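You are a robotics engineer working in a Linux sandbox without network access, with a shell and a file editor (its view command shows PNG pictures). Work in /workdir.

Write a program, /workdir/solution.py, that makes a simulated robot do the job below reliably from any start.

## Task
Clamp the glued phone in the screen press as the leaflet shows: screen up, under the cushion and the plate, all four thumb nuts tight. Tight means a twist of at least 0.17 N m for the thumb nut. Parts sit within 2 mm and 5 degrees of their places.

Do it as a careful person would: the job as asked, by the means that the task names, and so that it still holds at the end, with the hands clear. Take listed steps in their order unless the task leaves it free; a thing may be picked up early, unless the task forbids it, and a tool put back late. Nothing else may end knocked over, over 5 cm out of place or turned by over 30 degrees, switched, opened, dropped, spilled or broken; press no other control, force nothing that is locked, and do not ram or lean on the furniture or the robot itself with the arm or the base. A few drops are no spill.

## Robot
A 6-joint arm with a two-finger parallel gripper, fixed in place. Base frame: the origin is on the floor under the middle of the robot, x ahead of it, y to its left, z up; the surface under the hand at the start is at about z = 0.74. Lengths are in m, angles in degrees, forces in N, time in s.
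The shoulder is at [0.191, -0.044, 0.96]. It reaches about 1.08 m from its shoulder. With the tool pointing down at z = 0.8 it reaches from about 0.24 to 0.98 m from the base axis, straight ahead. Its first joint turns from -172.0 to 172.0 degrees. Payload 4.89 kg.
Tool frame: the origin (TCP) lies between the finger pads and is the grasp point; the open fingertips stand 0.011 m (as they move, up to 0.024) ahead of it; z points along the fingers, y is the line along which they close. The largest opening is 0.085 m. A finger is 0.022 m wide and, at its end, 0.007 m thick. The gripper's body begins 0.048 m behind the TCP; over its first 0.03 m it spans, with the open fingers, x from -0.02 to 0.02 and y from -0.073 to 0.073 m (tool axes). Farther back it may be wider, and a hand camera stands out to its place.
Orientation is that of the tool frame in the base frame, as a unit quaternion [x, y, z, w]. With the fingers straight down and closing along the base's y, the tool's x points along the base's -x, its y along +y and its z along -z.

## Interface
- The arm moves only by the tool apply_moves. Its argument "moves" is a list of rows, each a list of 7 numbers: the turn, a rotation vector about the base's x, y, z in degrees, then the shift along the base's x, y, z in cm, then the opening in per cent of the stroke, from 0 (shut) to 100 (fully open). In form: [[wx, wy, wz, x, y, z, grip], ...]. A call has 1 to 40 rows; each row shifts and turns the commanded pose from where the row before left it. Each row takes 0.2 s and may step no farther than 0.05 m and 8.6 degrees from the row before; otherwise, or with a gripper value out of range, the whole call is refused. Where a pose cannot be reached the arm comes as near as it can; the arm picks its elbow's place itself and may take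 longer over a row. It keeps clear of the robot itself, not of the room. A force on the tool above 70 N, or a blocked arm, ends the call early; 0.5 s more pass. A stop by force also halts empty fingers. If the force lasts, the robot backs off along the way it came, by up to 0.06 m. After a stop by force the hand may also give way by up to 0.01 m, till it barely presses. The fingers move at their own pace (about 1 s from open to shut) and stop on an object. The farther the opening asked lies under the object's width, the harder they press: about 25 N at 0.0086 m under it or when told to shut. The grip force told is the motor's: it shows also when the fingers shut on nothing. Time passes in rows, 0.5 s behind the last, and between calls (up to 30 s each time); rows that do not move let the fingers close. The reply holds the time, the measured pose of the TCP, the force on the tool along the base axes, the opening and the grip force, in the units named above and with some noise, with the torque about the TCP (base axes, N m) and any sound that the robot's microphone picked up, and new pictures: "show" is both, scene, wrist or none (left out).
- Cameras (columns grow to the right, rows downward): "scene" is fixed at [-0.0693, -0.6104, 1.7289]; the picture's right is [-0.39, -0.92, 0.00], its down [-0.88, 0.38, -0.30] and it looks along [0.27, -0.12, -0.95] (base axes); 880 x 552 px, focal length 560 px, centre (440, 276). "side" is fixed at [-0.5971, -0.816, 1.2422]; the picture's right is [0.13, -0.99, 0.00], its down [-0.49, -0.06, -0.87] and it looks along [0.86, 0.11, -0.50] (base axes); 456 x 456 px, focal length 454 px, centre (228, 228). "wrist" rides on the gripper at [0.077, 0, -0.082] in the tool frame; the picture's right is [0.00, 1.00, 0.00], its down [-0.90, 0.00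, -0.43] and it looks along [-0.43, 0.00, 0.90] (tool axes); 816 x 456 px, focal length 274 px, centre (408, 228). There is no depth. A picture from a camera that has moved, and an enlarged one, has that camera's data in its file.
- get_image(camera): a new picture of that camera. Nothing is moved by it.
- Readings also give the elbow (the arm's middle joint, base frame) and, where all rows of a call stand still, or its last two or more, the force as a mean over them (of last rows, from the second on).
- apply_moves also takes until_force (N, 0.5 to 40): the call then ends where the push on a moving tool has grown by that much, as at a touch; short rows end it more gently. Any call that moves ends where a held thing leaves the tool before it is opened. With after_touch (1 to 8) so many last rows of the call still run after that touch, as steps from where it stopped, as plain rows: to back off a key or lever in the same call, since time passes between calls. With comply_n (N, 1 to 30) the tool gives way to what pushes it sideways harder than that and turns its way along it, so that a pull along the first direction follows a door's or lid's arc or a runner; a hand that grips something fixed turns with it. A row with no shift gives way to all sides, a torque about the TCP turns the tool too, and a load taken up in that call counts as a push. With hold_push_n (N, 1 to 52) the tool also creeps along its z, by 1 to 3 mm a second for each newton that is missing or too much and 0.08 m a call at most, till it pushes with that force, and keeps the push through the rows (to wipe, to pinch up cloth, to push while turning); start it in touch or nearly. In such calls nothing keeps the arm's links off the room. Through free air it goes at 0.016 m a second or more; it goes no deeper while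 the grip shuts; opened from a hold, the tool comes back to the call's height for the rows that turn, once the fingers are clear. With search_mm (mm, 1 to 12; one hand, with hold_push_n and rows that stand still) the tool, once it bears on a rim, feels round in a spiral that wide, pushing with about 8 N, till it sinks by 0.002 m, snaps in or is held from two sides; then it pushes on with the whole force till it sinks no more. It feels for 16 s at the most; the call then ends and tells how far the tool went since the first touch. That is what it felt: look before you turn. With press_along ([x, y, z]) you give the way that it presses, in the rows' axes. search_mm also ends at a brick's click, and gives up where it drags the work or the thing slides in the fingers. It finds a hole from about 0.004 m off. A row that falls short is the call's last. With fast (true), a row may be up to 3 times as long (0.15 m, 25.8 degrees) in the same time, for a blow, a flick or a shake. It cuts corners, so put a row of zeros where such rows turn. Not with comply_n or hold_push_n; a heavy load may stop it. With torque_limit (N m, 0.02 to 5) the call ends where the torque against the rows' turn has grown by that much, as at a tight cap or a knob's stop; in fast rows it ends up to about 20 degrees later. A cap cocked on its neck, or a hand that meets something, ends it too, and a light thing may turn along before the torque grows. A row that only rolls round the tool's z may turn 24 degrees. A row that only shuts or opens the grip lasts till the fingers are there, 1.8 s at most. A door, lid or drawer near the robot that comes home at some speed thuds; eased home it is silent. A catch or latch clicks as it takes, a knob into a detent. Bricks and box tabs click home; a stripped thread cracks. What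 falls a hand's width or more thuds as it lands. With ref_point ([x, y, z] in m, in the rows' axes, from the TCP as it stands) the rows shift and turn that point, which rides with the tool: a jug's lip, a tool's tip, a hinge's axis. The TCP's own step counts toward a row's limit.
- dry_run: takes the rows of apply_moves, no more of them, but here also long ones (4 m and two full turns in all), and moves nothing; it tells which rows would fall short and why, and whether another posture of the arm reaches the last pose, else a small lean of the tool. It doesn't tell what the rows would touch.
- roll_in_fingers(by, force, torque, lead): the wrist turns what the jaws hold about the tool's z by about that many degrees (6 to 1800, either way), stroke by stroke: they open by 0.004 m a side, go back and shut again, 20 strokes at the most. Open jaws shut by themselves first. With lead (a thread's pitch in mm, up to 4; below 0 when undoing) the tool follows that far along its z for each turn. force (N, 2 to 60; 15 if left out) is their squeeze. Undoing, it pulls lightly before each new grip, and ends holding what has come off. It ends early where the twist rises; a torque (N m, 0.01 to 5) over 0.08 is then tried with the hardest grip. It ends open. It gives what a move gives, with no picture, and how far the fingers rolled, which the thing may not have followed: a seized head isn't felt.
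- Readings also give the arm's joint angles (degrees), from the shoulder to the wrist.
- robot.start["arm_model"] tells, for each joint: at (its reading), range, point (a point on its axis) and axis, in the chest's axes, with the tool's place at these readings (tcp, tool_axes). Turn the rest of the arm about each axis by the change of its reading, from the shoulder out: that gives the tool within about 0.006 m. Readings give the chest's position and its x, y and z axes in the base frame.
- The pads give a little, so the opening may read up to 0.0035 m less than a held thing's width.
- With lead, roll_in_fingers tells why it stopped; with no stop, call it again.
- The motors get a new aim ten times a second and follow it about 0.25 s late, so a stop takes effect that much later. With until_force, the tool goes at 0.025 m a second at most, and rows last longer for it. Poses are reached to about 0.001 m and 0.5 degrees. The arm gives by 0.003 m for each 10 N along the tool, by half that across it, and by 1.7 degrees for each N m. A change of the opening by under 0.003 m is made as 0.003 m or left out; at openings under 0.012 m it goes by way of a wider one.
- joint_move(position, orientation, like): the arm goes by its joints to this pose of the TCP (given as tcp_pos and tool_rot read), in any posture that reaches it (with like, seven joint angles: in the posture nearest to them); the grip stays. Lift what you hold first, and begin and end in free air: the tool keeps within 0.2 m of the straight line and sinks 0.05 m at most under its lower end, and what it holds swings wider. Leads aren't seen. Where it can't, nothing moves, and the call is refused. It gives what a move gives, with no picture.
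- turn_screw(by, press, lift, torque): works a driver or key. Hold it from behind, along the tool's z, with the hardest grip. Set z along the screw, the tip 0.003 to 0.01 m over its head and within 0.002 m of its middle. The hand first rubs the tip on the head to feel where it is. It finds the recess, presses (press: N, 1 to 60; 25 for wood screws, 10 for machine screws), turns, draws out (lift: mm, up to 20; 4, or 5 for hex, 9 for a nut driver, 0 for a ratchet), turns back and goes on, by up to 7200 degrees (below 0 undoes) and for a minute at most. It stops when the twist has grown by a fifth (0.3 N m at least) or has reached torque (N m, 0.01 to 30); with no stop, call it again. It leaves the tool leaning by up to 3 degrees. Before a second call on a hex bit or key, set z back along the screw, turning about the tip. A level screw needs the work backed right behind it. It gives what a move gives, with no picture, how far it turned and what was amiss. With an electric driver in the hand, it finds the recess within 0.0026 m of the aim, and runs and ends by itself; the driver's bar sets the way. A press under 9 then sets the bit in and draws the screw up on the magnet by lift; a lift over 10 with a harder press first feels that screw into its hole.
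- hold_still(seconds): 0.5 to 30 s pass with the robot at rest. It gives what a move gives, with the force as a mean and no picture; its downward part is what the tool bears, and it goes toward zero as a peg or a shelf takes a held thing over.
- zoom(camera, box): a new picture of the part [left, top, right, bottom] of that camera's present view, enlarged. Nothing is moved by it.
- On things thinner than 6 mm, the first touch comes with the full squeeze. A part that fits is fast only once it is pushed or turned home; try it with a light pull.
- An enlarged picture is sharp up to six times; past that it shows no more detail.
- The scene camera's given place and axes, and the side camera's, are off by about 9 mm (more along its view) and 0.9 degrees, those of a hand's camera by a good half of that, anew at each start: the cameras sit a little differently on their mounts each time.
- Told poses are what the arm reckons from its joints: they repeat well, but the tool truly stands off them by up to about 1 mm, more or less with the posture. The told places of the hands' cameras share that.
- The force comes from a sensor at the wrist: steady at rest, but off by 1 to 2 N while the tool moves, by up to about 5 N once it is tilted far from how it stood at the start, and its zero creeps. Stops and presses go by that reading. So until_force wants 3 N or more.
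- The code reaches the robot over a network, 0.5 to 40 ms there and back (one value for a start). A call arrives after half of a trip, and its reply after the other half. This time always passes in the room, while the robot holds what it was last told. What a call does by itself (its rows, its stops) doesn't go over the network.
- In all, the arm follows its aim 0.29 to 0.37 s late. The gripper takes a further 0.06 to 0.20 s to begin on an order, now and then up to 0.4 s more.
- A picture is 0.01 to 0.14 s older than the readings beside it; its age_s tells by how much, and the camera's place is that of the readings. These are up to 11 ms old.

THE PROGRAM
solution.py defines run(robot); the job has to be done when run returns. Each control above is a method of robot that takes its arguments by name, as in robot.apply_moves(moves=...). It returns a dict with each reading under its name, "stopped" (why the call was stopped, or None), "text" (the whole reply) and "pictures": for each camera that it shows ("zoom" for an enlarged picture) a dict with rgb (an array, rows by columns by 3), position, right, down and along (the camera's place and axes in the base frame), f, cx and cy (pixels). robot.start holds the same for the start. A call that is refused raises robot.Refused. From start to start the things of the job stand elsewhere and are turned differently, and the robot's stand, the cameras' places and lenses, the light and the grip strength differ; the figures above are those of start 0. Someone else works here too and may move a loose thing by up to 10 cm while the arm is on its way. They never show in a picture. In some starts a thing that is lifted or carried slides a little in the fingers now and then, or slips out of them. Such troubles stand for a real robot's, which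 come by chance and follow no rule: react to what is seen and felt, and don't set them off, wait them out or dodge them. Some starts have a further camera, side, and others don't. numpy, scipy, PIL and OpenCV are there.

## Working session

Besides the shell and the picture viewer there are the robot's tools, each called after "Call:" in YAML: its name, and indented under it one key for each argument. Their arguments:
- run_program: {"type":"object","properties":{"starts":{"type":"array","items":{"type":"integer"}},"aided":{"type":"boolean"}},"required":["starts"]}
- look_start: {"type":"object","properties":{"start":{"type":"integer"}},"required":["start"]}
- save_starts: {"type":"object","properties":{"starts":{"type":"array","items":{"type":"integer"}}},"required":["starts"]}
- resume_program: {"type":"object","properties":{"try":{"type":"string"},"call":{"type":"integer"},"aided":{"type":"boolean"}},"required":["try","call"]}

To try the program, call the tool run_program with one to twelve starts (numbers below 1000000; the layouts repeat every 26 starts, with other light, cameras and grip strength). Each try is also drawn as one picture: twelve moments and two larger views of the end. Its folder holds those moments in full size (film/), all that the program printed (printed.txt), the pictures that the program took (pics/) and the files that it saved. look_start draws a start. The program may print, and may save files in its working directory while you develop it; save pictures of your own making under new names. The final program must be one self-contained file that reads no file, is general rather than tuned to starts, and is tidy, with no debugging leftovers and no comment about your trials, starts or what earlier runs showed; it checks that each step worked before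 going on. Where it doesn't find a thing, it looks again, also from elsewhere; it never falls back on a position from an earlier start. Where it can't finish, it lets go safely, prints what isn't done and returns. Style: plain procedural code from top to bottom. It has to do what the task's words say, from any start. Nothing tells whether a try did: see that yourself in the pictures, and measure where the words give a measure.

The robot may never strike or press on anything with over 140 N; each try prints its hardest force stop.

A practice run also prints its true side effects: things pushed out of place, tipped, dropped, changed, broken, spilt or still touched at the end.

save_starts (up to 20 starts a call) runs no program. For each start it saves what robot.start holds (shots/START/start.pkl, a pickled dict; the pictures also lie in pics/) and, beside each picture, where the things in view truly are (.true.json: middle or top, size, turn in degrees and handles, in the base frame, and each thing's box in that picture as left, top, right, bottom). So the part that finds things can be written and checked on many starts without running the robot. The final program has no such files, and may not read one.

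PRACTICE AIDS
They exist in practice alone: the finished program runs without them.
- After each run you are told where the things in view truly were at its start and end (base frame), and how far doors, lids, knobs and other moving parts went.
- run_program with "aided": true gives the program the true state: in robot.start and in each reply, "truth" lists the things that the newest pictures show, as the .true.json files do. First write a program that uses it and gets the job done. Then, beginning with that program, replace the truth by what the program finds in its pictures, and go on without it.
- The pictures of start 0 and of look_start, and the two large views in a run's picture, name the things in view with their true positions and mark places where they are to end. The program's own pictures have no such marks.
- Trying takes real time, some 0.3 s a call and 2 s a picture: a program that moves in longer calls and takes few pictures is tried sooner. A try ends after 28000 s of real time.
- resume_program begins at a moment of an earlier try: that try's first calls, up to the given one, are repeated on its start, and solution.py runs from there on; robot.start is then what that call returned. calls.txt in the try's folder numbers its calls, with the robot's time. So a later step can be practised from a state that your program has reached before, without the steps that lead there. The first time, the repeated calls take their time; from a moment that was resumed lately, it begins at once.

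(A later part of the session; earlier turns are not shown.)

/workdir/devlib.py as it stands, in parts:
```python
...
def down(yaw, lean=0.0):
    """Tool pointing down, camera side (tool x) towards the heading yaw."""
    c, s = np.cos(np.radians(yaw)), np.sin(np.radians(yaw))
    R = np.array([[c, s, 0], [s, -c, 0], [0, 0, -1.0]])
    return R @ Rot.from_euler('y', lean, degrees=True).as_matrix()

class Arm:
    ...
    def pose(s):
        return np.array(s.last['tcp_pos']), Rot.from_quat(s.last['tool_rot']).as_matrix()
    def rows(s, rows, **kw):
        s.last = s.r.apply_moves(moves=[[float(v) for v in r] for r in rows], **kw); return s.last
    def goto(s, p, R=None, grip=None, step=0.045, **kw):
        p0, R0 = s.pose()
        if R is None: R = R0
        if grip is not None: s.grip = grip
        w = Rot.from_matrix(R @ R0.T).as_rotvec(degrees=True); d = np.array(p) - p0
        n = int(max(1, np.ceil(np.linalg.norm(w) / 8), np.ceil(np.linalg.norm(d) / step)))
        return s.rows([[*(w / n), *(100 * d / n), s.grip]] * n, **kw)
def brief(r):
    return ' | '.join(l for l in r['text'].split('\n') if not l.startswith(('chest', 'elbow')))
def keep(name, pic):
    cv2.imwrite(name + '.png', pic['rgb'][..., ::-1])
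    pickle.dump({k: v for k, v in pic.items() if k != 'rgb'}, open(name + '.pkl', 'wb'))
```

View /workdir/runs/003_start0/leaf.png

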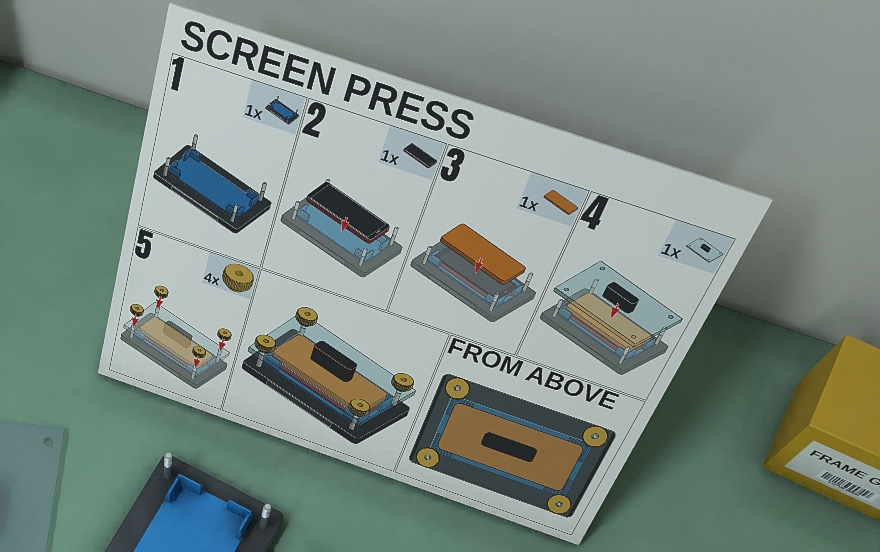

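View /workdir/v/a.jpg

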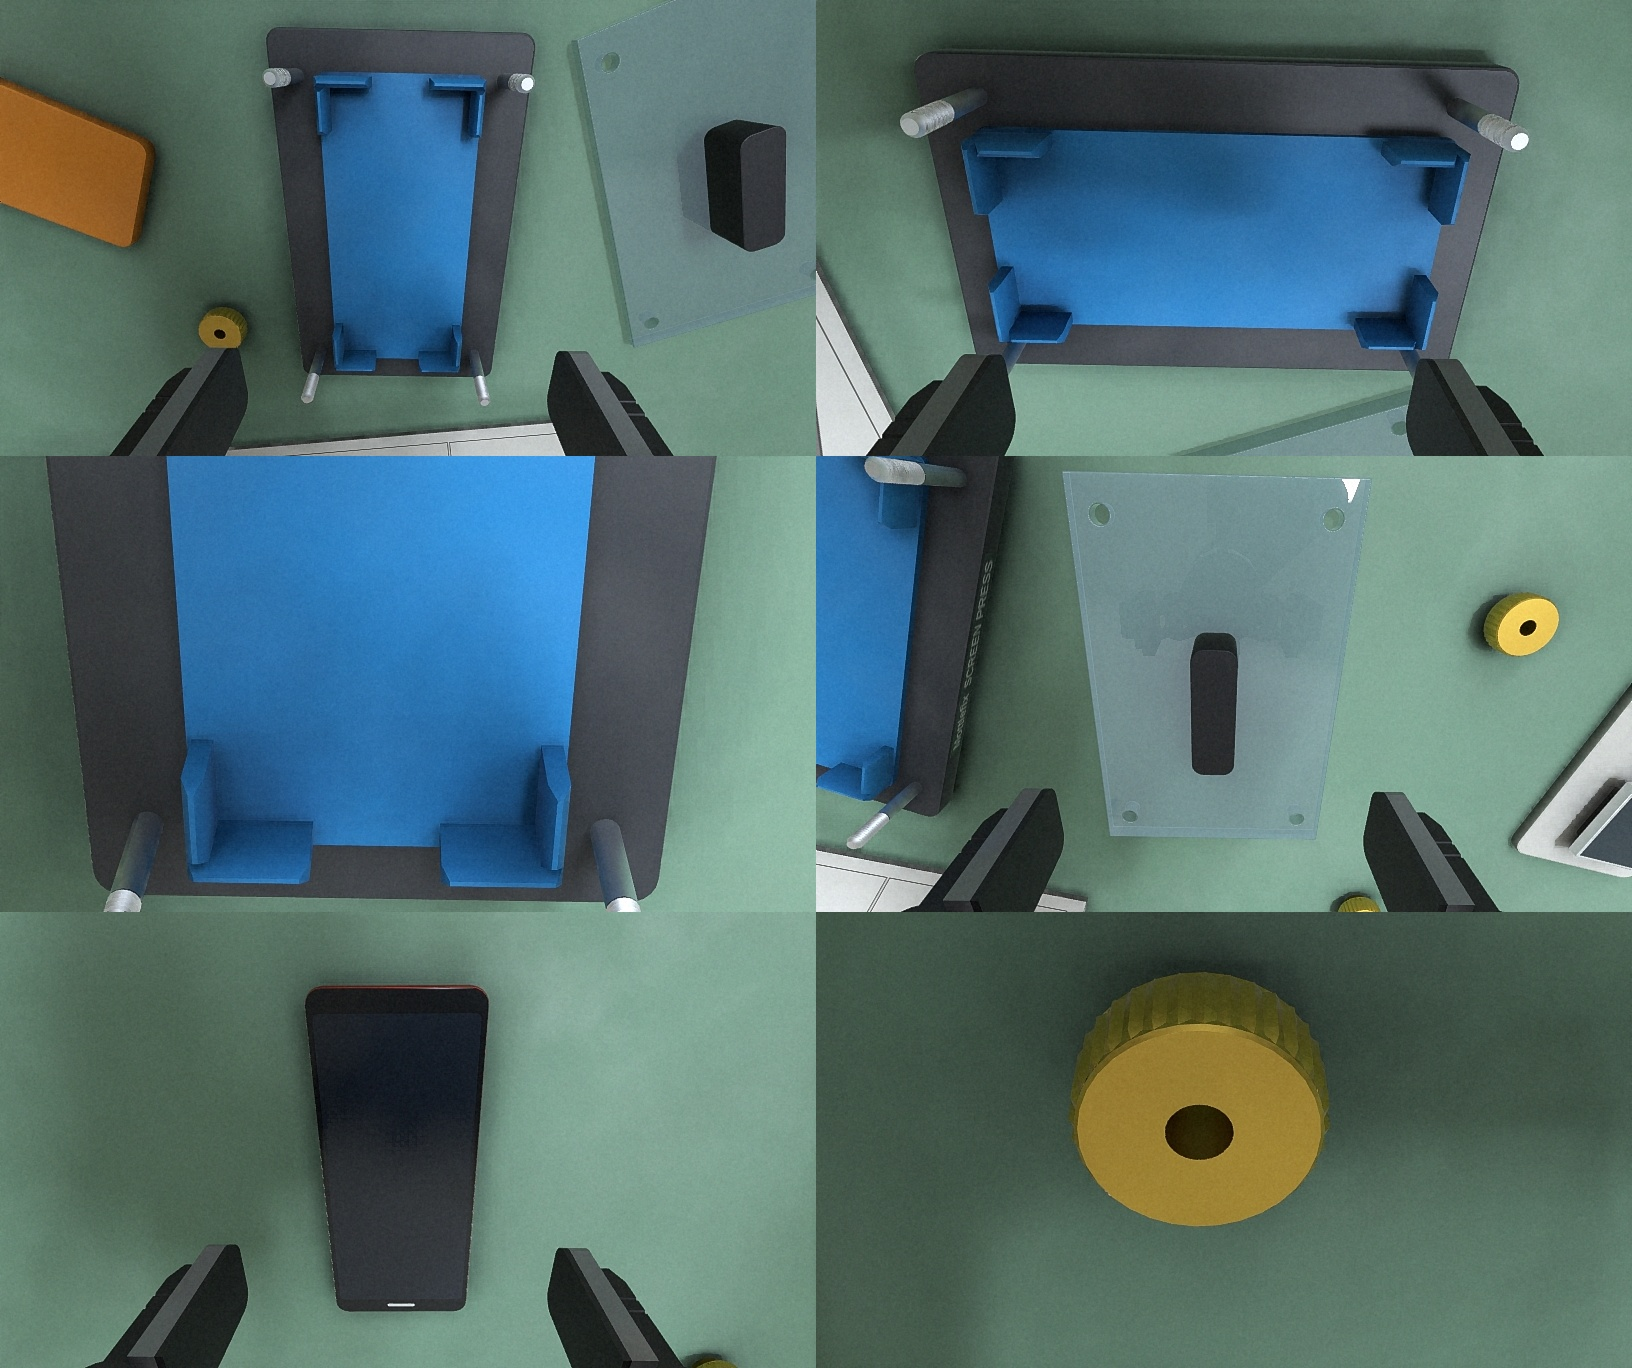

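```bash
cd /workdir; cat > survey2.py <<'E'
import pickle,json,numpy as np,cv2
sizes=set()
for i in range(40):
    s=pickle.load(open(f'shots/{i}/start.pkl','rb'))
    th={}
    for cam in ('scene','side','wrist'):
        try: t=json.load(open(f'shots/{i}/pics/000_{cam}.true.json'))
        except: continue
        for x in t['things']: th[(x['name'],tuple(x['centre']))]=x
    o=[]
    ax=np.array(s['arm_model']['point'][0][:2])
    for (n,c),x in th.items():
        if n.split()[0] in('press','glued','thumb'):
            sizes.add((n,tuple(x['size']),tuple(x['foot_top_z']),x['tilt']))
            d=np.array(c[:2])-ax
            o.append(f"{n.split()[1][:3]} {np.hypot(*d):.3f}@{np.degrees(np.arctan2(d[1],d[0])):.0f}" + (f"/{(x['yaw']-np.degrees(np.arctan2(d[1],d[0]))+90)%180-90:.0f}" if 'nut' not in n else ''))
    P=np.array(s['arm_model']['point'])
    print(i,ax,len(s['pictures']),' '.join(o))
print(sizes)
E
python3 survey2.py; grep -h -E "leaflet|carton" survey.txt | sort | uniq | head -20
```

```text
0 [0.06 0.  ] 3 bas 0.789@-77/25 pho 0.748@-103/74 cus 0.854@-90/-76 pla 0.709@-66/36 nut 0.788@-55 nut 0.612@-59 nut 0.888@-81 nut 0.646@-89
1 [0.06 0.  ] 3 bas 0.690@-86/-29 pho 0.844@-98/-4 cus 0.941@-88/-66 pla 0.502@-71/64 nut 0.830@-82 nut 0.766@-68 nut 0.845@-76 nut 0.888@-74
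2 [0.06 0.  ] 3 bas 0.679@-36/35 pho 0.798@-56/-57 cus 0.839@-45/-21 pla 0.613@-21/-53 nut 0.890@-39 nut 0.615@-49 nut 0.786@-23 nut 0.704@-9
3 [0.06 0.  ] 3 bas 0.658@-53/18 pho 0.832@-61/73 cus 0.894@-43/-4 pla 0.552@-25/30 nut 0.870@-36 nut 0.774@-20 nut 0.746@-31 nut 0.629@-38
4 [0.06 0.  ] 3 bas 0.626@5/33 pho 0.814@19/56 cus 0.945@-2/-3 pla 0.595@27/4 nut 0.865@41 nut 0.834@9 nut 0.758@31 nut 0.859@2
5 [0.06 0.  ] 3 bas 0.765@-40/16 pho 0.877@-55/-22 cus 0.918@-46/46 pla 0.572@-29/44 nut 0.617@-13 nut 0.571@-17 nut 0.660@-52 nut 0.819@-21
6 [0.06 0.  ] 3 bas 0.606@-52/10 pho 0.777@-60/90 cus 0.890@-45/-34 pla 0.534@-25/-19 nut 0.737@-36 nut 0.747@-45 nut 0.711@-26 nut 0.681@-23
7 [0.06 0.  ] 3 bas 0.715@-40/49 pho 0.762@-61/59 cus 0.870@-46/-47 pla 0.581@-23/54 nut 0.805@-12 nut 0.806@-29 nut 0.686@-12 nut 0.586@-50
8 [0.06 0.  ] 3 bas 0.792@-69/11 pho 0.821@-100/-69 cus 0.868@-88/29 pla 0.650@-85/-88 nut 0.783@-78 nut 0.715@-57 nut 0.915@-76 nut 0.864@-81
9 [0.06 0.  ] 3 bas 0.714@5/-50 pho 0.834@-14/-54 cus 0.858@9/-1 pla 0.579@28/-75 nut 0.735@37 nut 0.781@21 nut 0.592@-3 nut 0.523@-3
10 [0.06 0.  ] 3 bas 0.758@-1/-3 pho 0.482@-7/-31 cus 0.851@-16/34 pla 1.004@-1/20 nut 0.746@-11 nut 0.997@-10 nut 0.818@-8 nut 0.634@-7
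11 [0.06 0.  ] 3 bas 0.720@11/14 pho 0.535@28/-22 cus 0.544@5/79 pla 1.022@15/42 nut 0.877@-7 nut 0.626@1 nut 0.791@-6 nut 1.027@3
12 [0.06 0.  ] 3 bas 0.539@-28/-54 pho 0.833@-23/12 cus 0.757@-35/17 pla 0.821@-7/65 nut 0.718@-23 nut 0.653@-15 nut 0.924@0 nut 0.952@-12
13 [0.06 0.  ] 3 bas 0.710@-42/10 pho 0.881@-33/-35 cus 0.861@-51/24 pla 0.627@-24/-53 nut 0.774@-23 nut 0.823@-26 nut 0.811@-17 nut 0.752@-20
14 [0.06 0.  ] 3 bas 0.574@44/-37 pho 0.426@24/-46 cus 0.587@22/-79 pla 0.726@60/-70 nut 0.834@51 nut 0.735@25 nut 0.773@41 nut 0.694@32
15 [0.06 0.  ] 3 bas 0.564@44/-42 pho 0.578@23/-58 cus 0.731@20/58 pla 0.790@45/42 nut 0.840@39 nut 0.959@42 nut 0.815@35 nut 0.700@36
16 [0.06 0.  ] 3 bas 0.665@-59/-36 pho 0.891@-39/-51 cus 0.933@-55/0 pla 0.693@-32/-87 nut 0.740@-46 nut 0.867@-31 nut 0.676@-48 nut 0.798@-24
17 [0.06 0.  ] 3 bas 0.699@-40/-50 pho 0.758@-57/41 cus 0.931@-44/-25 pla 0.624@-20/-70 nut 0.513@-30 nut 0.551@-41 nut 0.796@-26 nut 0.730@-29
18 [0.06 0.  ] 3 bas 0.653@49/23 pho 0.882@57/-38 cus 1.009@44/76 pla 0.601@68/-74 nut 0.721@81 nut 0.785@73 nut 0.812@67 nut 0.898@48
19 [0.06 0.  ] 3 bas 0.762@41/62 pho 0.453@36/89 cus 0.711@21/39 pla 0.797@62/-51 nut 0.853@34 nut 0.961@55 nut 0.843@50 nut 0.634@33
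20 [0.06 0.  ] 3 bas 0.745@-45/44 pho 0.867@-57/30 cus 0.975@-45/-89 pla 0.446@-24/5 nut 0.607@-30 nut 0.726@-16 nut 0.512@-43 nut 0.861@-38
21 [0.06 0.  ] 3 bas 0.904@-55/-73 pho 0.942@-39/-62 cus 0.686@-47/16 pla 0.771@-25/37 nut 0.675@-36 nut 0.789@-11 nut 0.829@-14 nut 0.658@-15
22 [0.06 0.  ] 3 bas 0.706@-37/31 pho 0.788@-46/42 cus 0.963@-48/-6 pla 0.440@-30/25 nut 0.738@-11 nut 0.875@-37 nut 0.653@-15 nut 0.533@-39
23 [0.06 0.  ] 3 bas 0.668@-39/80 pho 0.787@-55/-41 cus 0.989@-46/8 pla 0.440@-22/76 nut 0.712@-20 nut 0.864@-44 nut 0.674@-15 nut 0.743@-11
24 [0.06 0.  ] 3 bas 0.778@-84/-51 pho 0.751@-98/-22 cus 0.879@-93/55 pla 0.576@-70/-1 nut 0.868@-79 nut 0.774@-57 nut 0.737@-66 nut 0.685@-88
25 [0.06 0.  ] 3 bas 0.679@35/55 pho 0.439@25/-44 cus 0.666@18/-63 pla 0.802@54/-2 nut 0.877@41 nut 0.754@27 nut 0.650@50 nut 0.833@43
26 [0.06 0.  ] 3 bas 0.789@-77/25 pho 0.748@-103/74 cus 0.854@-90/-76 pla 0.709@-66/36 nut 0.788@-55 nut 0.612@-59 nut 0.888@-81 nut 0.646@-89
27 [0.06 0.  ] 3 bas 0.690@-86/-29 pho 0.844@-98/-4 cus 0.941@-88/-66 pla 0.502@-71/64 nut 0.830@-82 nut 0.766@-68 nut 0.845@-76 nut 0.888@-74
28 [0.06 0.  ] 3 bas 0.679@-36/35 pho 0.798@-56/-57 cus 0.839@-45/-21 pla 0.613@-21/-53 nut 0.890@-39 nut 0.615@-49 nut 0.786@-23 nut 0.704@-9
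29 [0.06 0.  ] 3 bas 0.658@-53/18 pho 0.832@-61/73 cus 0.894@-43/-4 pla 0.552@-25/30 nut 0.870@-36 nut 0.774@-20 nut 0.746@-31 nut 0.629@-38
30 [0.06 0.  ] 3 bas 0.626@5/33 pho 0.814@19/56 cus 0.945@-2/-3 pla 0.595@27/4 nut 0.865@41 nut 0.834@9 nut 0.758@31 nut 0.859@2
31 [0.06 0.  ] 3 bas 0.765@-40/16 pho 0.877@-55/-22 cus 0.918@-46/46 pla 0.572@-29/44 nut 0.617@-13 nut 0.571@-17 nut 0.660@-52 nut 0.819@-21
32 [0.06 0.  ] 3 bas 0.606@-52/10 pho 0.777@-60/90 cus 0.890@-45/-34 pla 0.534@-25/-19 nut 0.737@-36 nut 0.747@-45 nut 0.711@-26 nut 0.681@-23
33 [0.06 0.  ] 3 bas 0.715@-40/49 pho 0.762@-61/59 cus 0.870@-46/-47 pla 0.581@-23/54 nut 0.805@-12 nut 0.806@-29 nut 0.686@-12 nut 0.586@-50
34 [0.06 0.  ] 3 bas 0.792@-69/11 pho 0.821@-100/-69 cus 0.868@-88/29 pla 0.650@-85/-88 nut 0.783@-78 nut 0.715@-57 nut 0.915@-76 nut 0.864@-81
35 [0.06 0.  ] 3 bas 0.714@5/-50 pho 0.834@-14/-54 cus 0.858@9/-1 pla 0.579@28/-75 nut 0.735@37 nut 0.781@21 nut 0.592@-3 nut 0.523@-3
36 [0.06 0.  ] 3 bas 0.758@-1/-3 pho 0.482@-7/-31 cus 0.851@-16/34 pla 1.004@-1/20 nut 0.745@-11 nut 0.997@-10 nut 0.818@-8 nut 0.634@-7
37 [0.06 0.  ] 3 bas 0.720@11/14 pho 0.535@28/-22 cus 0.544@5/79 pla 1.022@15/42 nut 0.877@-7 nut 0.626@1 nut 0.791@-6 nut 1.027@3
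38 [0.06 0.  ] 3 bas 0.539@-28/-54 pho 0.834@-23/12 cus 0.757@-35/17 pla 0.821@-7/65 nut 0.718@-23 nut 0.653@-15 nut 0.924@-0 nut 0.952@-12
39 [0.06 0.  ] 3 bas 0.710@-42/10 pho 0.881@-33/-35 cus 0.861@-51/24 pla 0.627@-24/-53 nut 0.774@-23 nut 0.823@-26 nut 0.811@-17 nut 0.752@-20
{('press base', (0.18, 0.112, 0.053), (0.74, 0.793), 0), ('press plate', (0.172, 0.112, 0.032), (0.74, 0.772), 0), ('thumb nut', (0.025, 0.025, 0.015), (0.74, 0.755), 0), ('press cushion', (0.136, 0.059, 0.009), (0.74, 0.749), 0), ('glued phone', (0.136, 0.059, 0.01), (0.74, 0.75), 0)}
      frame glue carton [0.39, -0.475, 0.78] [0.12, 0.09, 0.08] 174.0 0
      leaflet [0.934, 0.12, 0.873] [0.42, 0.193, 0.265] -90.0 0
```

```bash
cd /workdir; cat >> devlib.py <<'E'
def proj(pic, P):
    d = np.atleast_2d(P) - pic['position']
    z = d @ pic['along']
    return np.stack([pic['cx'] + pic['f'] * (d @ pic['right']) / z, pic['cy'] + pic['f'] * (d @ pic['down']) / z], -1)
def truth(r):
    T = {}
    for t in r['truth']: T.setdefault(t['name'], []).append(t)
    return T
def zoomat(robot, a, name, P, k, cam='wrist'):
    p, R = a.pose()
    pic = dict(position=p + R @ [0.077, 0, -0.082], right=R[:, 1], down=R @ [-.9026, 0, -.4306], along=R @ [-.4306, 0, .9026], f=273.8, cx=408, cy=228)
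    u, v = proj(pic, P)[0]
    w, h = 408 / k, 228 / k
    u = np.clip(u, w, 816 - w); v = np.clip(v, h, 456 - h)
    z = robot.zoom(camera='wrist', box=[int(u - w), int(v - h), int(u + w), int(v + h)])['pictures']['zoom']
    z['tcp'] = p; z['R'] = R
    keep(name, z); return z
def hd(y): return np.array([np.cos(np.radians(y)), np.sin(np.radians(y)), 0])
E
cat > e2.py <<'E'
def run(robot):
    a = Arm(robot)
    T = truth(robot.start)
    b = T['press base'][0]; c = np.array(b['centre']); y0 = b['yaw'] + 180
    print(robot.dry_run(moves=[[0,0,0,60,-30,-20,100]])['text'])
    a.goto([c[0], c[1], 0.95], down(y0))
    k = 0
    for yaw, lean, z in ((-90,0,.86),(-45,0,.83),(0,0,.87),(0,20,.86),(0,-20,.86),(45,0,.9),(90,0,.83),(135,0,.86)):
        a.goto([c[0], c[1], z], down(y0 + yaw, lean)); r = a.rows([[0]*6+[100]]*2); print(brief(r))
        zoomat(robot, a, f'base{k}', c, 1.5); k += 1
    # low views
    a.goto([c[0], c[1], .88], down(y0+90))
    for yaw, nm in ((90, 'sideA'), (0, 'sideB'), (-90, 'sideC')):
        a.goto(a.pose()[0]*[1,1,0]+[0,0,.88], down(y0+yaw))
        p = c + hd(y0 + yaw) * 0.13; p[2] = 0.88
        a.goto(p, down(y0 + yaw, -30)); p[2] = .815; a.goto(p); r = a.rows([[0]*6+[100]]*2); print(brief(r))
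        zoomat(robot, a, nm, c, 2)
        zoomat(robot, a, nm + 'z', c + hd(y0) * (.06 if yaw else .072) + hd(y0 + 90) * (.04 if yaw>=0 else -.04), 5)
    for nm, t, k in (('nutside', T['thumb nut'][1], 6), ('plateside', T['press plate'][0], 2), ('phoneside', T['glued phone'][0], 2.5), ('cushside', T['press cushion'][0], 2.5)):
        c = np.array(t['centre']); yaw = 150
        a.goto(a.pose()[0]*[1,1,0]+[0,0,.88])
        p = c + hd(yaw) * 0.10; p[2] = 0.88
        a.goto(p, down(yaw, -30)); p[2] = .81; a.goto(p); r = a.rows([[0]*6+[100]]*2); print(brief(r))
        zoomat(robot, a, nm, c, k)
        a.goto(a.pose()[0]*[1,1,0]+[0,0,.88])
        for j, yy in enumerate((t['yaw'] % 180 + 45, t['yaw'] % 180 + 135)):
            if 'nut' in nm: yy = 90 + 90 * j
            a.goto([c[0], c[1], .85], down(yy)); a.rows([[0]*6+[100]]*2)
            zoomat(robot, a, f'{nm[:4]}{j}', c, 5 if 'nut' in nm else 1.6)
        a.goto([c[0], c[1], .88], down(150))
    # finger length at several openings
    a.goto([.42, -.30, .88], down(150))
    for g in (100, 85, 69, 45, 29, 0):
        a.goto([.42, -.30, .772], down(150), grip=g); a.rows([[0]*6+[g]]*4)
        r = a.rows([[0,0,0,0,0,-.1,g]]*30, until_force=4); print(g, r['stopped'], brief(r))
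        r = robot.hold_still(seconds=0.5); a.last = r; print(brief(r))
    a.goto([.42, -.30, .88])
E
cat devlib.py e2.py > solution.py
```

```text
(no output)
```

Call:
run_program:
  starts: [6]
  aided: true

```text
start 6: the program ran to its end; ended at 164 s after 123 calls; force stops 0; side effects: none; picture: runs/004_start6/film.png
truly, at the start (base frame, m): press base middle [0.435, -0.476, 0.767], turned -42.0 degrees; glued phone middle [0.449, -0.673, 0.745], turned -150.0 degrees; press cushion middle [0.684, -0.634, 0.744], turned 101.0 degrees; press plate middle [0.546, -0.222, 0.756], turned -44.0 degrees; thumb nut middle [0.653, -0.438, 0.747], turned 128.0 degrees; thumb nut middle [0.592, -0.525, 0.747], turned -71.0 degrees; thumb nut middle [0.697, -0.316, 0.747], turned -144.0 degrees; thumb nut middle [0.688, -0.263, 0.747], turned 121.0 degrees
truly, at the end (base frame, m): press base middle [0.435, -0.476, 0.767], turned -42.0 degrees; glued phone middle [0.449, -0.673, 0.745], turned -150.0 degrees; press cushion middle [0.684, -0.634, 0.744], turned 101.0 degrees; press plate middle [0.546, -0.222, 0.756], turned -44.0 degrees; thumb nut middle [0.653, -0.438, 0.747], turned 128.0 degrees; thumb nut middle [0.592, -0.525, 0.747], turned -71.0 degrees; thumb nut middle [0.697, -0.316, 0.747], turned -144.0 degrees; thumb nut middle [0.688, -0.263, 0.747], turned 121.0 degrees; new keypad middle [0.578, 0.01, 0.757], turned -90.0 degrees; small parts mat middle [0.62, 0.01, 0.746], turned -90.0 degrees; new screen middle [0.662, 0.01, 0.756], turned -90.0 degrees
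: [0.2, -0.1, 1.0] | torque: [0.03, 0.03, 0.02] | gripper_width: 0.0384 | gripper_force: 0.0 | joint angles: [-56.6, 22.9, 0.0, 129.3, 152.3, 89.7, -26.4] | joints allow a turn about the tool's z of: [200.0, -140.0] | stopped in row 11: the force on the tool changed by as much as was asked; the commanded pose now lies on the row's line, as far along as the tool got
time_s: 150.2 | tcp_pos: [0.4201, -0.2999, 0.7628] | tool_rot: [0.26, 0.966, 0.001, 0.002] | contact_force: [0.0, -0.2, 0.7] | mean force: [0.04, -0.1, 0.88] | torque: [0.05, 0.01, 0.01] | gripper_width: 0.0384 | gripper_force: 0.1 | joint angles: [-56.6, 22.9, 0.0, 129.3, 152.3, 89.7, -26.4]
29 stopped in row 10: the force on the tool changed by as much as was asked; the commanded pose now lies on the row's line, as far along as the tool got time_s: 155.1 | tcp_pos: [0.4199, -0.2999, 0.7641] | tool_rot: [0.26, 0.966, 0.0, -0.002] | contact_force: [-0.1, -0.2, 0.4] | torque: [0.03, -0.05, 0.01] | gripper_width: 0.0244 | gripper_force: 0.4 | joint angles: [-56.4, 22.8, 0.0, 129.0, 151.6, 90.1, -26.2] | joints allow a turn about the tool's z of: [200.0, -140.0] | stopped in row 10: the force on the tool changed by as much as was asked; the commanded pose now lies on the row's line, as far along as the tool got
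time_s: 156.1 | tcp_pos: [0.4199, -0.2999, 0.7642] | tool_rot: [0.26, 0.966, 0.0, -0.002] | contact_force: [-0.1, -0.1, 0.1] | mean force: [-0.03, -0.01, 0.37] | torque: [0.03, -0.03, 0.01] | gripper_width: 0.0244 | gripper_force: 0.3 | joint angles: [-56.4, 22.8, 0.0, 129.0, 151.6, 90.1, -26.2]
0 stopped in row 10: the force on the tool changed by as much as was asked; the commanded pose now lies on the row's line, as far along as the tool got time_s: 161.6 | tcp_pos: [0.4199, -0.3, 0.7641] | tool_rot: [0.26, 0.966, 0.001, 0.002] | contact_force: [-0.2, -0.1, 0.5] | torque: [0.0, -0.02, 0.01] | gripper_width: 0.0 | gripper_force: 24.4 | joint angles: [-56.6, 22.7, 0.0, 129.2, 152.0, 89.7, -26.4] | joints allow a turn about the tool's z of: [200.0, -140.0] | stopped in row 10: the force on the tool changed by as much as was asked; the commanded pose now lies on the row's line, as far along as the tool got
time_s: 162.6 | tcp_pos: [0.4199, -0.3, 0.7641] | tool_rot: [0.26, 0.966, 0.001, 0.002] | contact_force: [-0.2, -0.1, 0.6] | mean force: [-0.31, 0.01, 0.61] | torque: [0.01, -0.01, 0.0] | gripper_width: 0.0 | gripper_force: 23.5 | joint angles: [-56.6, 22.7, 0.0, 129.3, 152.1, 89.7, -26.4]
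```

```bash
cd /workdir/runs/004_start6; head -3 printed.txt | cut -c1-700; grep "mean force" printed.txt | tail -6 | cut -d'|' -f1,2,5,7; python3 -c "
import cv2,numpy as np
L=[cv2.imread(n+'.png') for n in ['sideA','sideAz','sideB','sideC','nutside','plateside','phoneside','cushside']]
cv2.imwrite('/workdir/v/a.jpg',np.vstack([np.hstack(L[j:j+2]) for j in (0,2,4,6)]))"
```

```text
would fall short: row 1 (row 1: joint 3 at its end (1 is at the shoulder); short by 0.106 m and 0.0 degrees; no clear posture reaches the last pose from here)
time_s: 6.0 | tcp_pos: [0.4346, -0.4759, 0.8606] | tool_rot: [0.912, 0.409, -0.001, 0.0] | contact_force: [0.1, -0.3, 0.6] | mean force: [0.01, -0.32, 0.58] | torque: [0.05, 0.02, 0.02] | gripper_width: 0.0853 | gripper_force: 0.0 | joint angles: [-64.5, 25.3, 0.0, 102.7, 128.1, 90.1, 67.2] | joints allow a turn about the tool's z of: [100.0, -240.0]
time_s: 9.0 | tcp_pos: [0.4356, -0.4758, 0.8293] | tool_rot: [0.691, 0.723, 0.0, 0.001] | contact_force: [0.0, -0.1, 0.2] | mean force: [-0.11, -0.17, 0.35] | torque: [0.01, -0.01, 0.03] | gripper_width: 0.0853 | gripper_force: 0.0 | joint angles: [-64.5, 28.1, 0.0, 104.1, 132.4, 90.0, 22.9] | joints allow a turn about the tool's z of: [150.0, -190.0]
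time_s: 127.6 | tcp_pos: [0.4207, -0.3003, 0.7509] | mean force: [-0.16, -0.24, 1.14] | gripper_width: 0.0853 
time_s: 136.1 | tcp_pos: [0.4199, -0.3001, 0.7558] | mean force: [0.09, -0.27, 0.78] | gripper_width: 0.0724 
time_s: 143.5 | tcp_pos: [0.4199, -0.3003, 0.7597] | mean force: [0.16, -0.02, 0.82] | gripper_width: 0.0584 
time_s: 150.2 | tcp_pos: [0.4201, -0.2999, 0.7628] | mean force: [0.04, -0.1, 0.88] | gripper_width: 0.0384 
time_s: 156.1 | tcp_pos: [0.4199, -0.2999, 0.7642] | mean force: [-0.03, -0.01, 0.37] | gripper_width: 0.0244 
time_s: 162.6 | tcp_pos: [0.4199, -0.3, 0.7641] | mean force: [-0.31, 0.01, 0.61] | gripper_width: 0.0 
```

View /workdir/v/a.jpg

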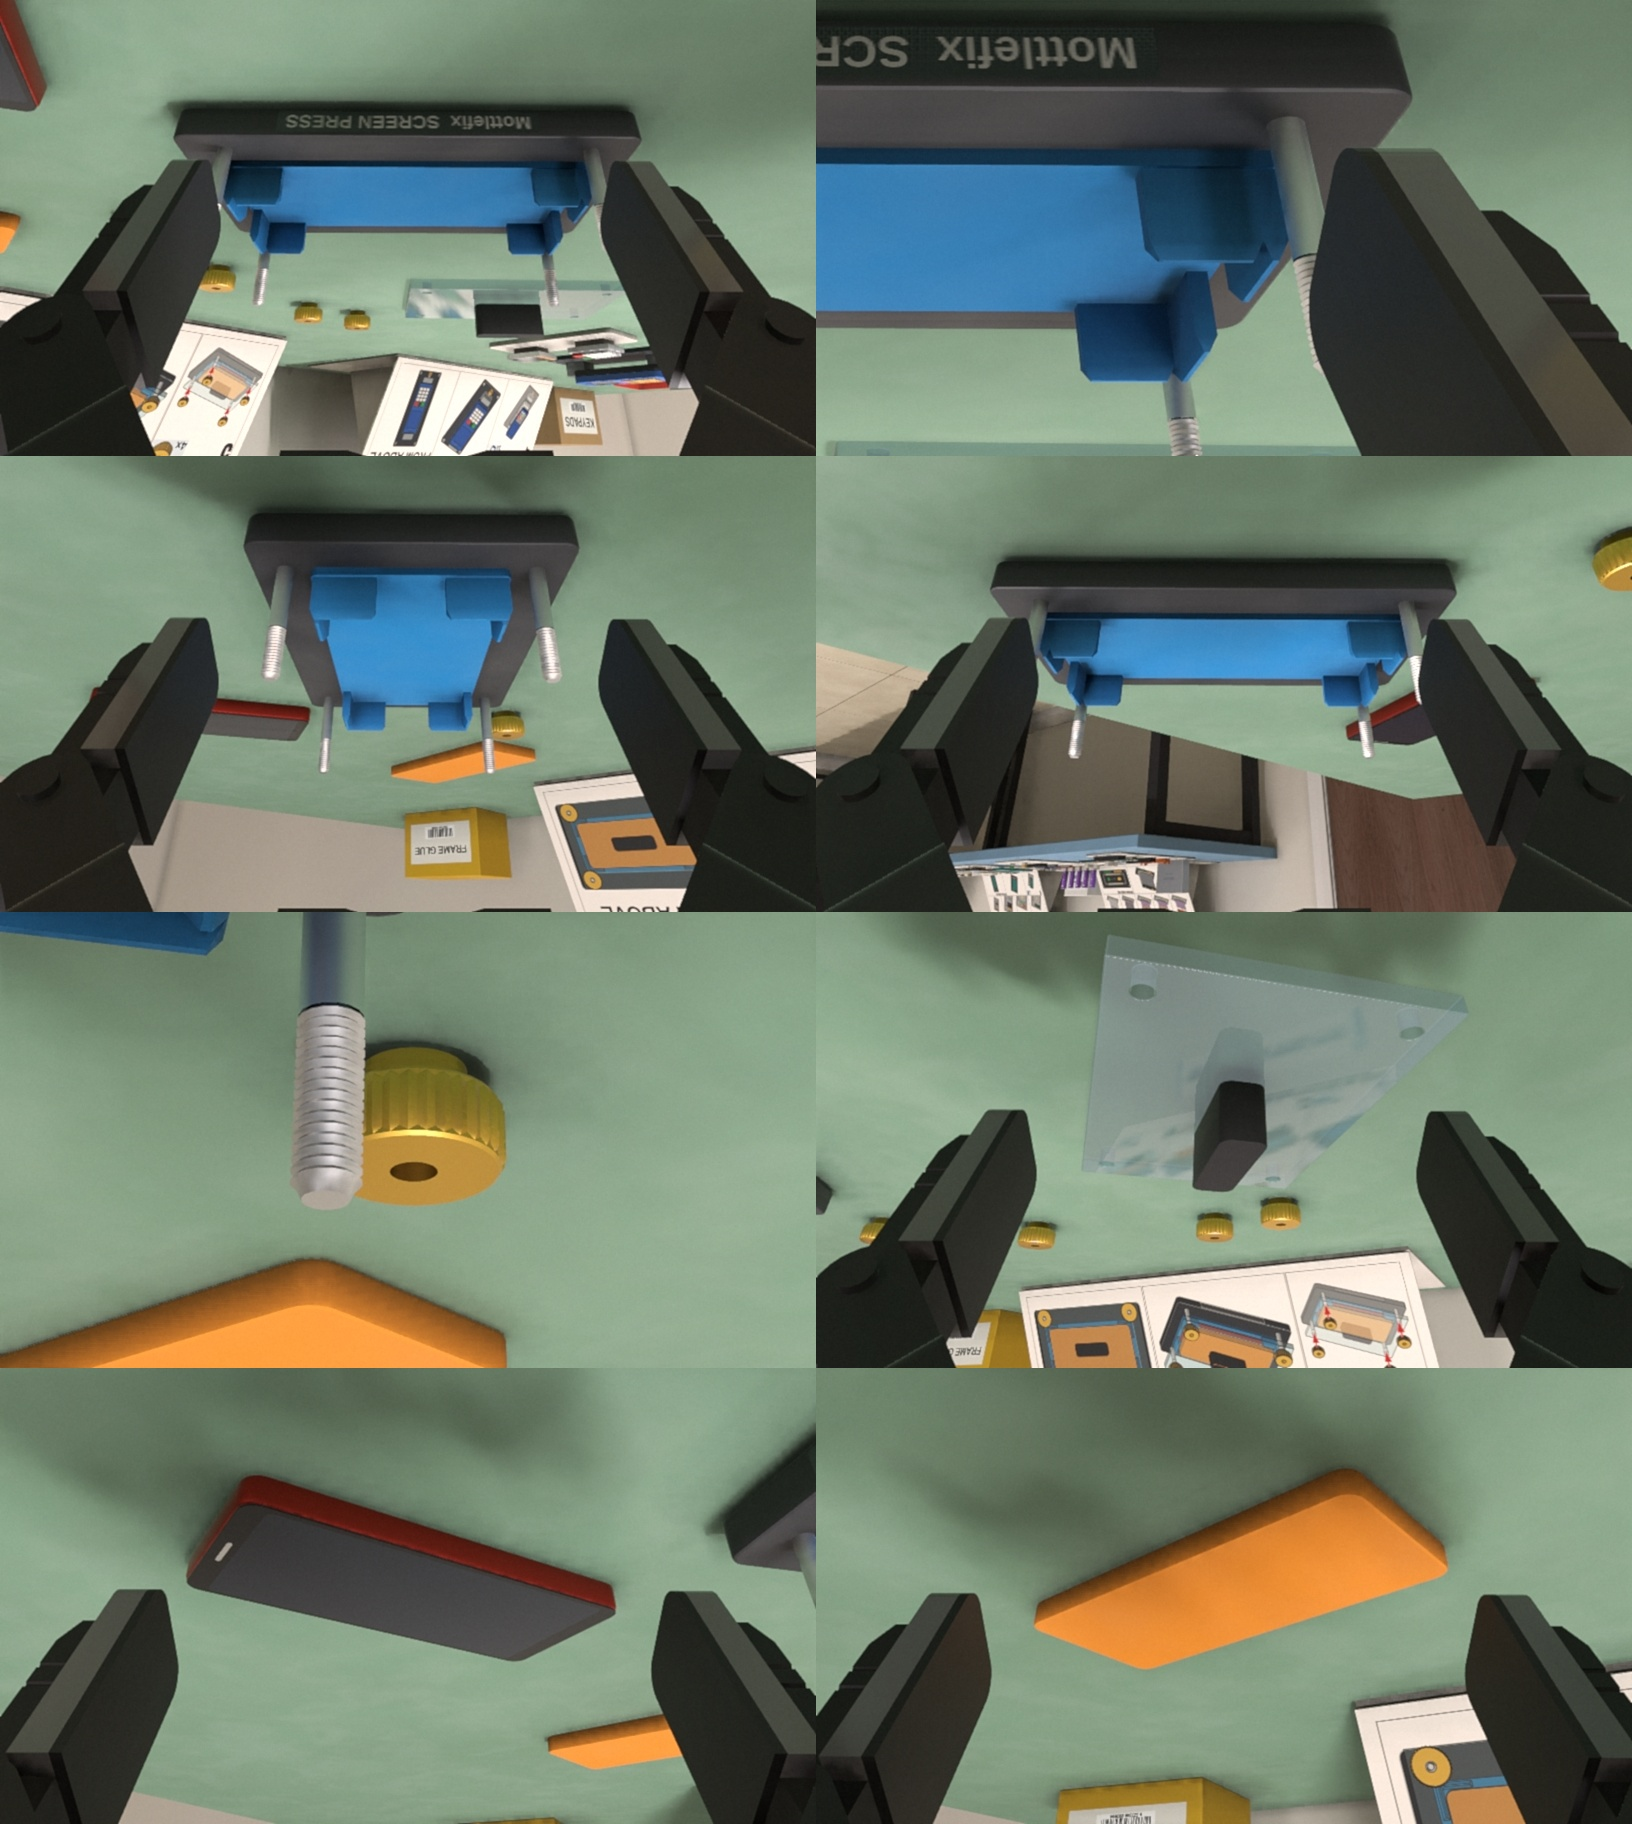

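```bash
cd /workdir; cat > ba.py <<'E'
import numpy as np, cv2, pickle, sys
from scipy.spatial.transform import Rotation as Rot
from scipy.optimize import least_squares
from scipy.ndimage import map_coordinates, gaussian_filter1d
D='runs/004_start6/'
def load(n):
    p=pickle.load(open(D+n+'.pkl','rb')); p['rgb']=cv2.imread(D+n+'.png')[...,::-1].astype(np.float32); return p
def cam(p,he):
    A=np.stack([p['right'],p['down'],p['along']],1)
    return p['position']+A@he[:3], A@Rot.from_rotvec(he[3:6]).as_matrix()
def proj(p,he,P):
    C,A=cam(p,he); d=(P-C)@A
    return np.stack([p['cx']+p['f']*d[:,0]/d[:,2],p['cy']+p['f']*d[:,1]/d[:,2]],1)
def ray(p,he,uv):
    C,A=cam(p,he); return C,A@np.array([(uv[0]-p['cx'])/p['f'],(uv[1]-p['cy'])/p['f'],1])
def Rz(a): return Rot.from_euler('z',a).as_matrix()
names='tx ty tz rx ry rz x y z yaw a b z1 pa pb z2 sx sy sr'.split()
q0=dict(zip(names,[0,0,0,0,0,0,.435,-.476,.74,np.radians(-42),.09,.056,.012,.072,.0335,.016,.073,.044,.003]))
def model(q,C):
    R=Rz(q['yaw']); o=np.array([q['x'],q['y'],q['z']]); c=(C-o)@R
    P=[];T=[];K=[]
    for (a,b,zt,zb,la,lb,k) in ((q['a'],q['b'],q['z1'],0,.08,.045,0),(q['pa'],q['pb'],q['z2'],q['z1'],.04,.008,1)):
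        for s in (1,-1):
            for ax,h,l in ((1,b,la),(0,a,lb)):
                for t in np.linspace(-l,l,int(l/.002)+1):
                    p=np.zeros(3); p[ax]=s*h; p[1-ax]=t; tt=np.zeros(3); tt[1-ax]=1
                    p[2]=zt; P.append(p.copy());T.append(tt);K.append((k, s*c[ax]-h>0, 0))
                    p[2]=zb; P.append(p.copy());T.append(tt);K.append((k, s*c[ax]-h>0, 1))
    for sx in (1,-1):
        for sy in (1,-1):
            m=np.array([sx*q['sx'],sy*q['sy'],0]); d=(c-m)*[1,1,0]; n=np.array([-d[1],d[0],0])/np.linalg.norm(d)
            for z in np.linspace(.038,.05,7):
                for s in (1,-1):
                    P.append(m+s*n*q['sr']+[0,0,z]);T.append([0,0,1]);K.append((2,np.linalg.norm(d)>.03,0))
    return np.array(P)@R.T+o,np.array(T)@R.T,np.array(K,int)
def measure(p,he,P,T,rng,chan):
    u=proj(p,he,P); t=proj(p,he,P+T*1e-4)-u; t/=np.linalg.norm(t,axis=1)[:,None]; n=t[:,::-1]*[1,-1]
    s=np.arange(-rng-2,rng+2.01,.25); prof=0
    for w in (-2,-1,0,1,2):
        g=u[:,None]+s[None,:,None]*n[:,None]+w*t[:,None]
        prof=prof+map_coordinates(chan,[g[...,1]-.5,g[...,0]-.5],order=1,mode='nearest')/5
    g=np.abs(gaussian_filter1d(prof,3,axis=1,order=1))*4; g[:,:8]=0; g[:,-8:]=0
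    i=g.argmax(1); r=np.arange(len(i)); a,b,c=g[r,i-1],g[r,i],g[r,i+1]
    off=s[i]+.25*.5*(a-c)/(a-2*b+c-1e-9)
    ok=(b>3)&(a>0)&(c>0)&(u[:,0]>5)&(u[:,0]<810)&(u[:,1]>5)&(u[:,1]<450)
    return u+off[:,None]*n,n,ok
if __name__=='__main__':
    pics=[load(f'base{i}') for i in range(8)]+[load(n) for n in ('sideA','sideB','sideC')]
    q=dict(q0)
    he=lambda q:np.array([q[k] for k in names[:6]])
    for it,rng in enumerate((25,15,10,6,4,3,2,2)):
        obs=[]
        for p in pics:
            P,T,K=model(q,cam(p,he(q))[0])
            m0,n,ok0=measure(p,he(q),P,T,rng,p['rgb'][...,1])
            m1,n,ok1=measure(p,he(q),P,T,rng,p['rgb'][...,2]-p['rgb'][...,0])
            m=np.where((K[:,0]==1)[:,None],m1,m0); ok=np.where(K[:,0]==1,ok1,ok0)
            ok&=np.where(K[:,0]==0,(K[:,1]==0)&(K[:,2]==0),np.where(K[:,0]==1,K[:,1]==K[:,2],(K[:,1]==1)&(it>2)))
            obs.append((m,n,ok,K))
        free=names[:6]+['x','y','yaw']+(['pa','pb'] if it>0 else [])+(['z','z2','sx','sy','sr','a','b'] if it>2 else [])
        def res(v,full=False):
            qq={**q,**dict(zip(free,v))}; out=[]
            for p,(m,n,ok,K) in zip(pics,obs):
                P=model(qq,cam(p,he(qq))[0])[0]; out.append(((proj(p,he(qq),P)-m)*n).sum(1)[ok])
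            return out if full else np.concatenate(out)
        r=least_squares(res,[q[k] for k in free],loss='cauchy',f_scale=rng/6,x_scale=.001,max_nfev=8)
        q.update(zip(free,r.x)); print(rng,np.median(np.abs(r.fun)).round(3),{k:round(q[k]*1000,2) for k in names})
    print([np.median(np.abs(x)).round(2) for x in res(r.x,True)])
    pickle.dump(q,open('q6.pkl','wb'))
E
time python3 ba.py 2>&1 | sed 's/np.float64//g' | tail -5
```

```text
4 0.247 {'tx': (-1.68), 'ty': (3.5), 'tz': (-3.03), 'rx': (-1.49), 'ry': (6.59), 'rz': (-4.83), 'x': (435.63), 'y': (-474.89), 'z': (741.85), 'yaw': (-736.98), 'a': (89.34), 'b': (55.5), 'z1': 12.0, 'pa': (73.64), 'pb': (34.86), 'z2': (15.63), 'sx': (71.69), 'sy': (43.79), 'sr': (2.96)}
3 0.218 {'tx': (-1.66), 'ty': (3.59), 'tz': (-3.02), 'rx': (-0.92), 'ry': (6.52), 'rz': (-5.05), 'x': (435.63), 'y': (-474.89), 'z': (741.72), 'yaw': (-736.83), 'a': (89.38), 'b': (55.53), 'z1': 12.0, 'pa': (73.67), 'pb': (34.9), 'z2': (15.64), 'sx': (71.7), 'sy': (43.81), 'sr': (2.99)}
2 0.198 {'tx': (-1.61), 'ty': (3.73), 'tz': (-2.98), 'rx': (-0.37), 'ry': (6.31), 'rz': (-5.26), 'x': (435.64), 'y': (-474.88), 'z': (741.73), 'yaw': (-736.6), 'a': (89.36), 'b': (55.51), 'z1': 12.0, 'pa': (73.66), 'pb': (34.93), 'z2': (15.6), 'sx': (71.66), 'sy': (43.8), 'sr': (3.0)}
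2 0.199 {'tx': (-1.61), 'ty': (3.73), 'tz': (-2.98), 'rx': (-0.36), 'ry': (6.34), 'rz': (-5.24), 'x': (435.64), 'y': (-474.88), 'z': (741.73), 'yaw': (-736.6), 'a': (89.35), 'b': (55.51), 'z1': 12.0, 'pa': (73.65), 'pb': (34.93), 'z2': (15.61), 'sx': (71.65), 'sy': (43.8), 'sr': (3.0)}
[(0.2), (0.24), (0.15), (0.12), (0.17), (0.17), (0.16), (0.23), (0.43), (0.24), (0.72)]
real	0m21.762s
user	0m25.146s
sys	0m0.438s
```

```bash
cd /workdir; cat > ba2.py <<'E'
from ba import *
import ba
q=pickle.load(open('q6.pkl','rb')); he0=np.array([q[k] for k in names[:6]])
pics=[load(f'base{i}') for i in range(8)]+[load(n) for n in ('sideA','sideB','sideC')]
H=np.tile(he0,(11,1))
def proj2(p,he,P,fs,k1):
    C,A=cam(p,he); d=(P-C)@A; x=d[:,:2]/d[:,2:]; x=x*(1+k1*(x**2).sum(1))[:,None]
    return np.array([p['cx'],p['cy']])+p['f']*(1+fs)*x
q.update(fs=0,k1=0,a=.09,b=.056,pa=.074,pb=.035,z2=.016,sx=.072,sy=.044)
for free in (['b','pa','pb','z2','sx','sy','sr'],['b','pa','pb','z2','sx','sy','sr','fs','k1']):
  for rng in (4,3):
    obs=[]
    for p,h in zip(pics,H):
        P,T,K=model(q,cam(p,h)[0])
        m0,n,ok0=measure(p,h,P,T,rng,p['rgb'][...,1]); m1,n,ok1=measure(p,h,P,T,rng,p['rgb'][...,2]-p['rgb'][...,0])
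        m=np.where((K[:,0]==1)[:,None],m1,m0); ok=np.where(K[:,0]==1,ok1,ok0)
        ok&=np.where(K[:,0]==0,(K[:,1]==0)&(K[:,2]==0),np.where(K[:,0]==1,K[:,1]==K[:,2],(K[:,1]==1)))
        P0=P.copy(); obs.append((m,n,ok,K))
    cache={}
    def res(v,full=False):
        qq={**q,**dict(zip(free,v))}; out=[]; Hh=v[len(free):].reshape(-1,6); key=tuple(v[:len(free)])
        if key not in cache: cache[key]=[model(qq,cam(p,he0)[0])[0] for p in pics]
        for p,h,P,(m,n,ok,K) in zip(pics,Hh,cache[key],obs):
            out.append(((proj2(p,h,P,qq['fs'],qq['k1'])-m)*n).sum(1)[ok])
        return out if full else np.concatenate(out+[((Hh-Hh.mean(0))/[.001,.001,.001,.004,.004,.004]).ravel()*.3])
    r=least_squares(res,np.r_[[q[k] for k in free],H.ravel()],loss='cauchy',f_scale=.4,x_scale=.001,max_nfev=15)
    q.update(zip(free,r.x)); H=r.x[len(free):].reshape(-1,6)
    print(r.cost,np.median(np.abs(r.fun)).round(3),{k:round(float(q[k])*1000,2) for k in free})
  print((H*1000).round(2))
E
time python3 ba2.py
```

```text
131.62796982405243 0.178 {'b': 55.86, 'pa': 74.12, 'pb': 35.08, 'z2': 15.72, 'sx': 72.07, 'sy': 44.06, 'sr': 3.01}
78.30901429241622 0.154 {'b': 55.82, 'pa': 74.24, 'pb': 35.11, 'z2': 15.5, 'sx': 72.39, 'sy': 44.24, 'sr': 3.06}
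[[ -1.33   2.62  -4.83  -4.83   5.24  -5.1 ]
 [ -1.68   1.63  -3.99 -10.65   5.68  -7.66]
 [ -1.14   2.2   -4.36  -6.95   4.13  -5.47]
 [ -1.48   2.45  -4.03  -5.12   5.47  -6.03]
 [ -1.19   3.37  -4.31  -2.47   4.21  -6.3 ]
 [  0.1    0.84  -4.2  -11.6    0.87  -3.96]
 [ -1.48   3.63  -4.41  -0.29   5.78  -4.55]
 [ -2.15   3.23  -4.13  -2.45   8.28  -5.52]
 [ -3.76   2.24  -3.89  -4.36  14.52  -3.59]
 [ -1.38   3.04  -4.86  -0.05   5.06  -5.88]
 [ -2.55   1.45  -5.34  -8.74  10.39  -4.87]]
109.05704768913218 0.163 {'b': 55.85, 'pa': 74.26, 'pb': 35.13, 'z2': 15.5, 'sx': 72.39, 'sy': 44.21, 'sr': 3.05, 'fs': -0.9, 'k1': 3.0}
76.33723389488877 0.156 {'b': 55.83, 'pa': 74.25, 'pb': 35.11, 'z2': 15.5, 'sx': 72.4, 'sy': 44.23, 'sr': 3.06, 'fs': -0.93, 'k1': 0.92}
[[ -1.31   2.62  -4.68  -4.82   5.15  -5.21]
 [ -1.63   1.7   -3.88 -10.25   5.46  -7.69]
 [ -1.08   2.21  -4.21  -6.82   3.91  -5.54]
 [ -1.45   2.39  -3.87  -5.37   5.32  -6.1 ]
 [ -1.19   3.37  -4.24  -2.32   4.2   -6.44]
 [  0.16   0.97  -4.03 -11.09   0.67  -4.22]
 [ -1.43   3.62  -4.29  -0.27   5.54  -4.56]
 [ -2.15   3.26  -3.99  -2.25   8.26  -5.49]
 [ -4.08   2.22  -3.66  -4.41  15.47  -3.44]
 [ -1.32   3.09  -4.7    0.2    4.8   -6.24]
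 [ -2.37   1.51  -5.15  -8.49   9.83  -4.97]]
real	0m13.604s
user	0m17.397s
sys	0m0.215s
```

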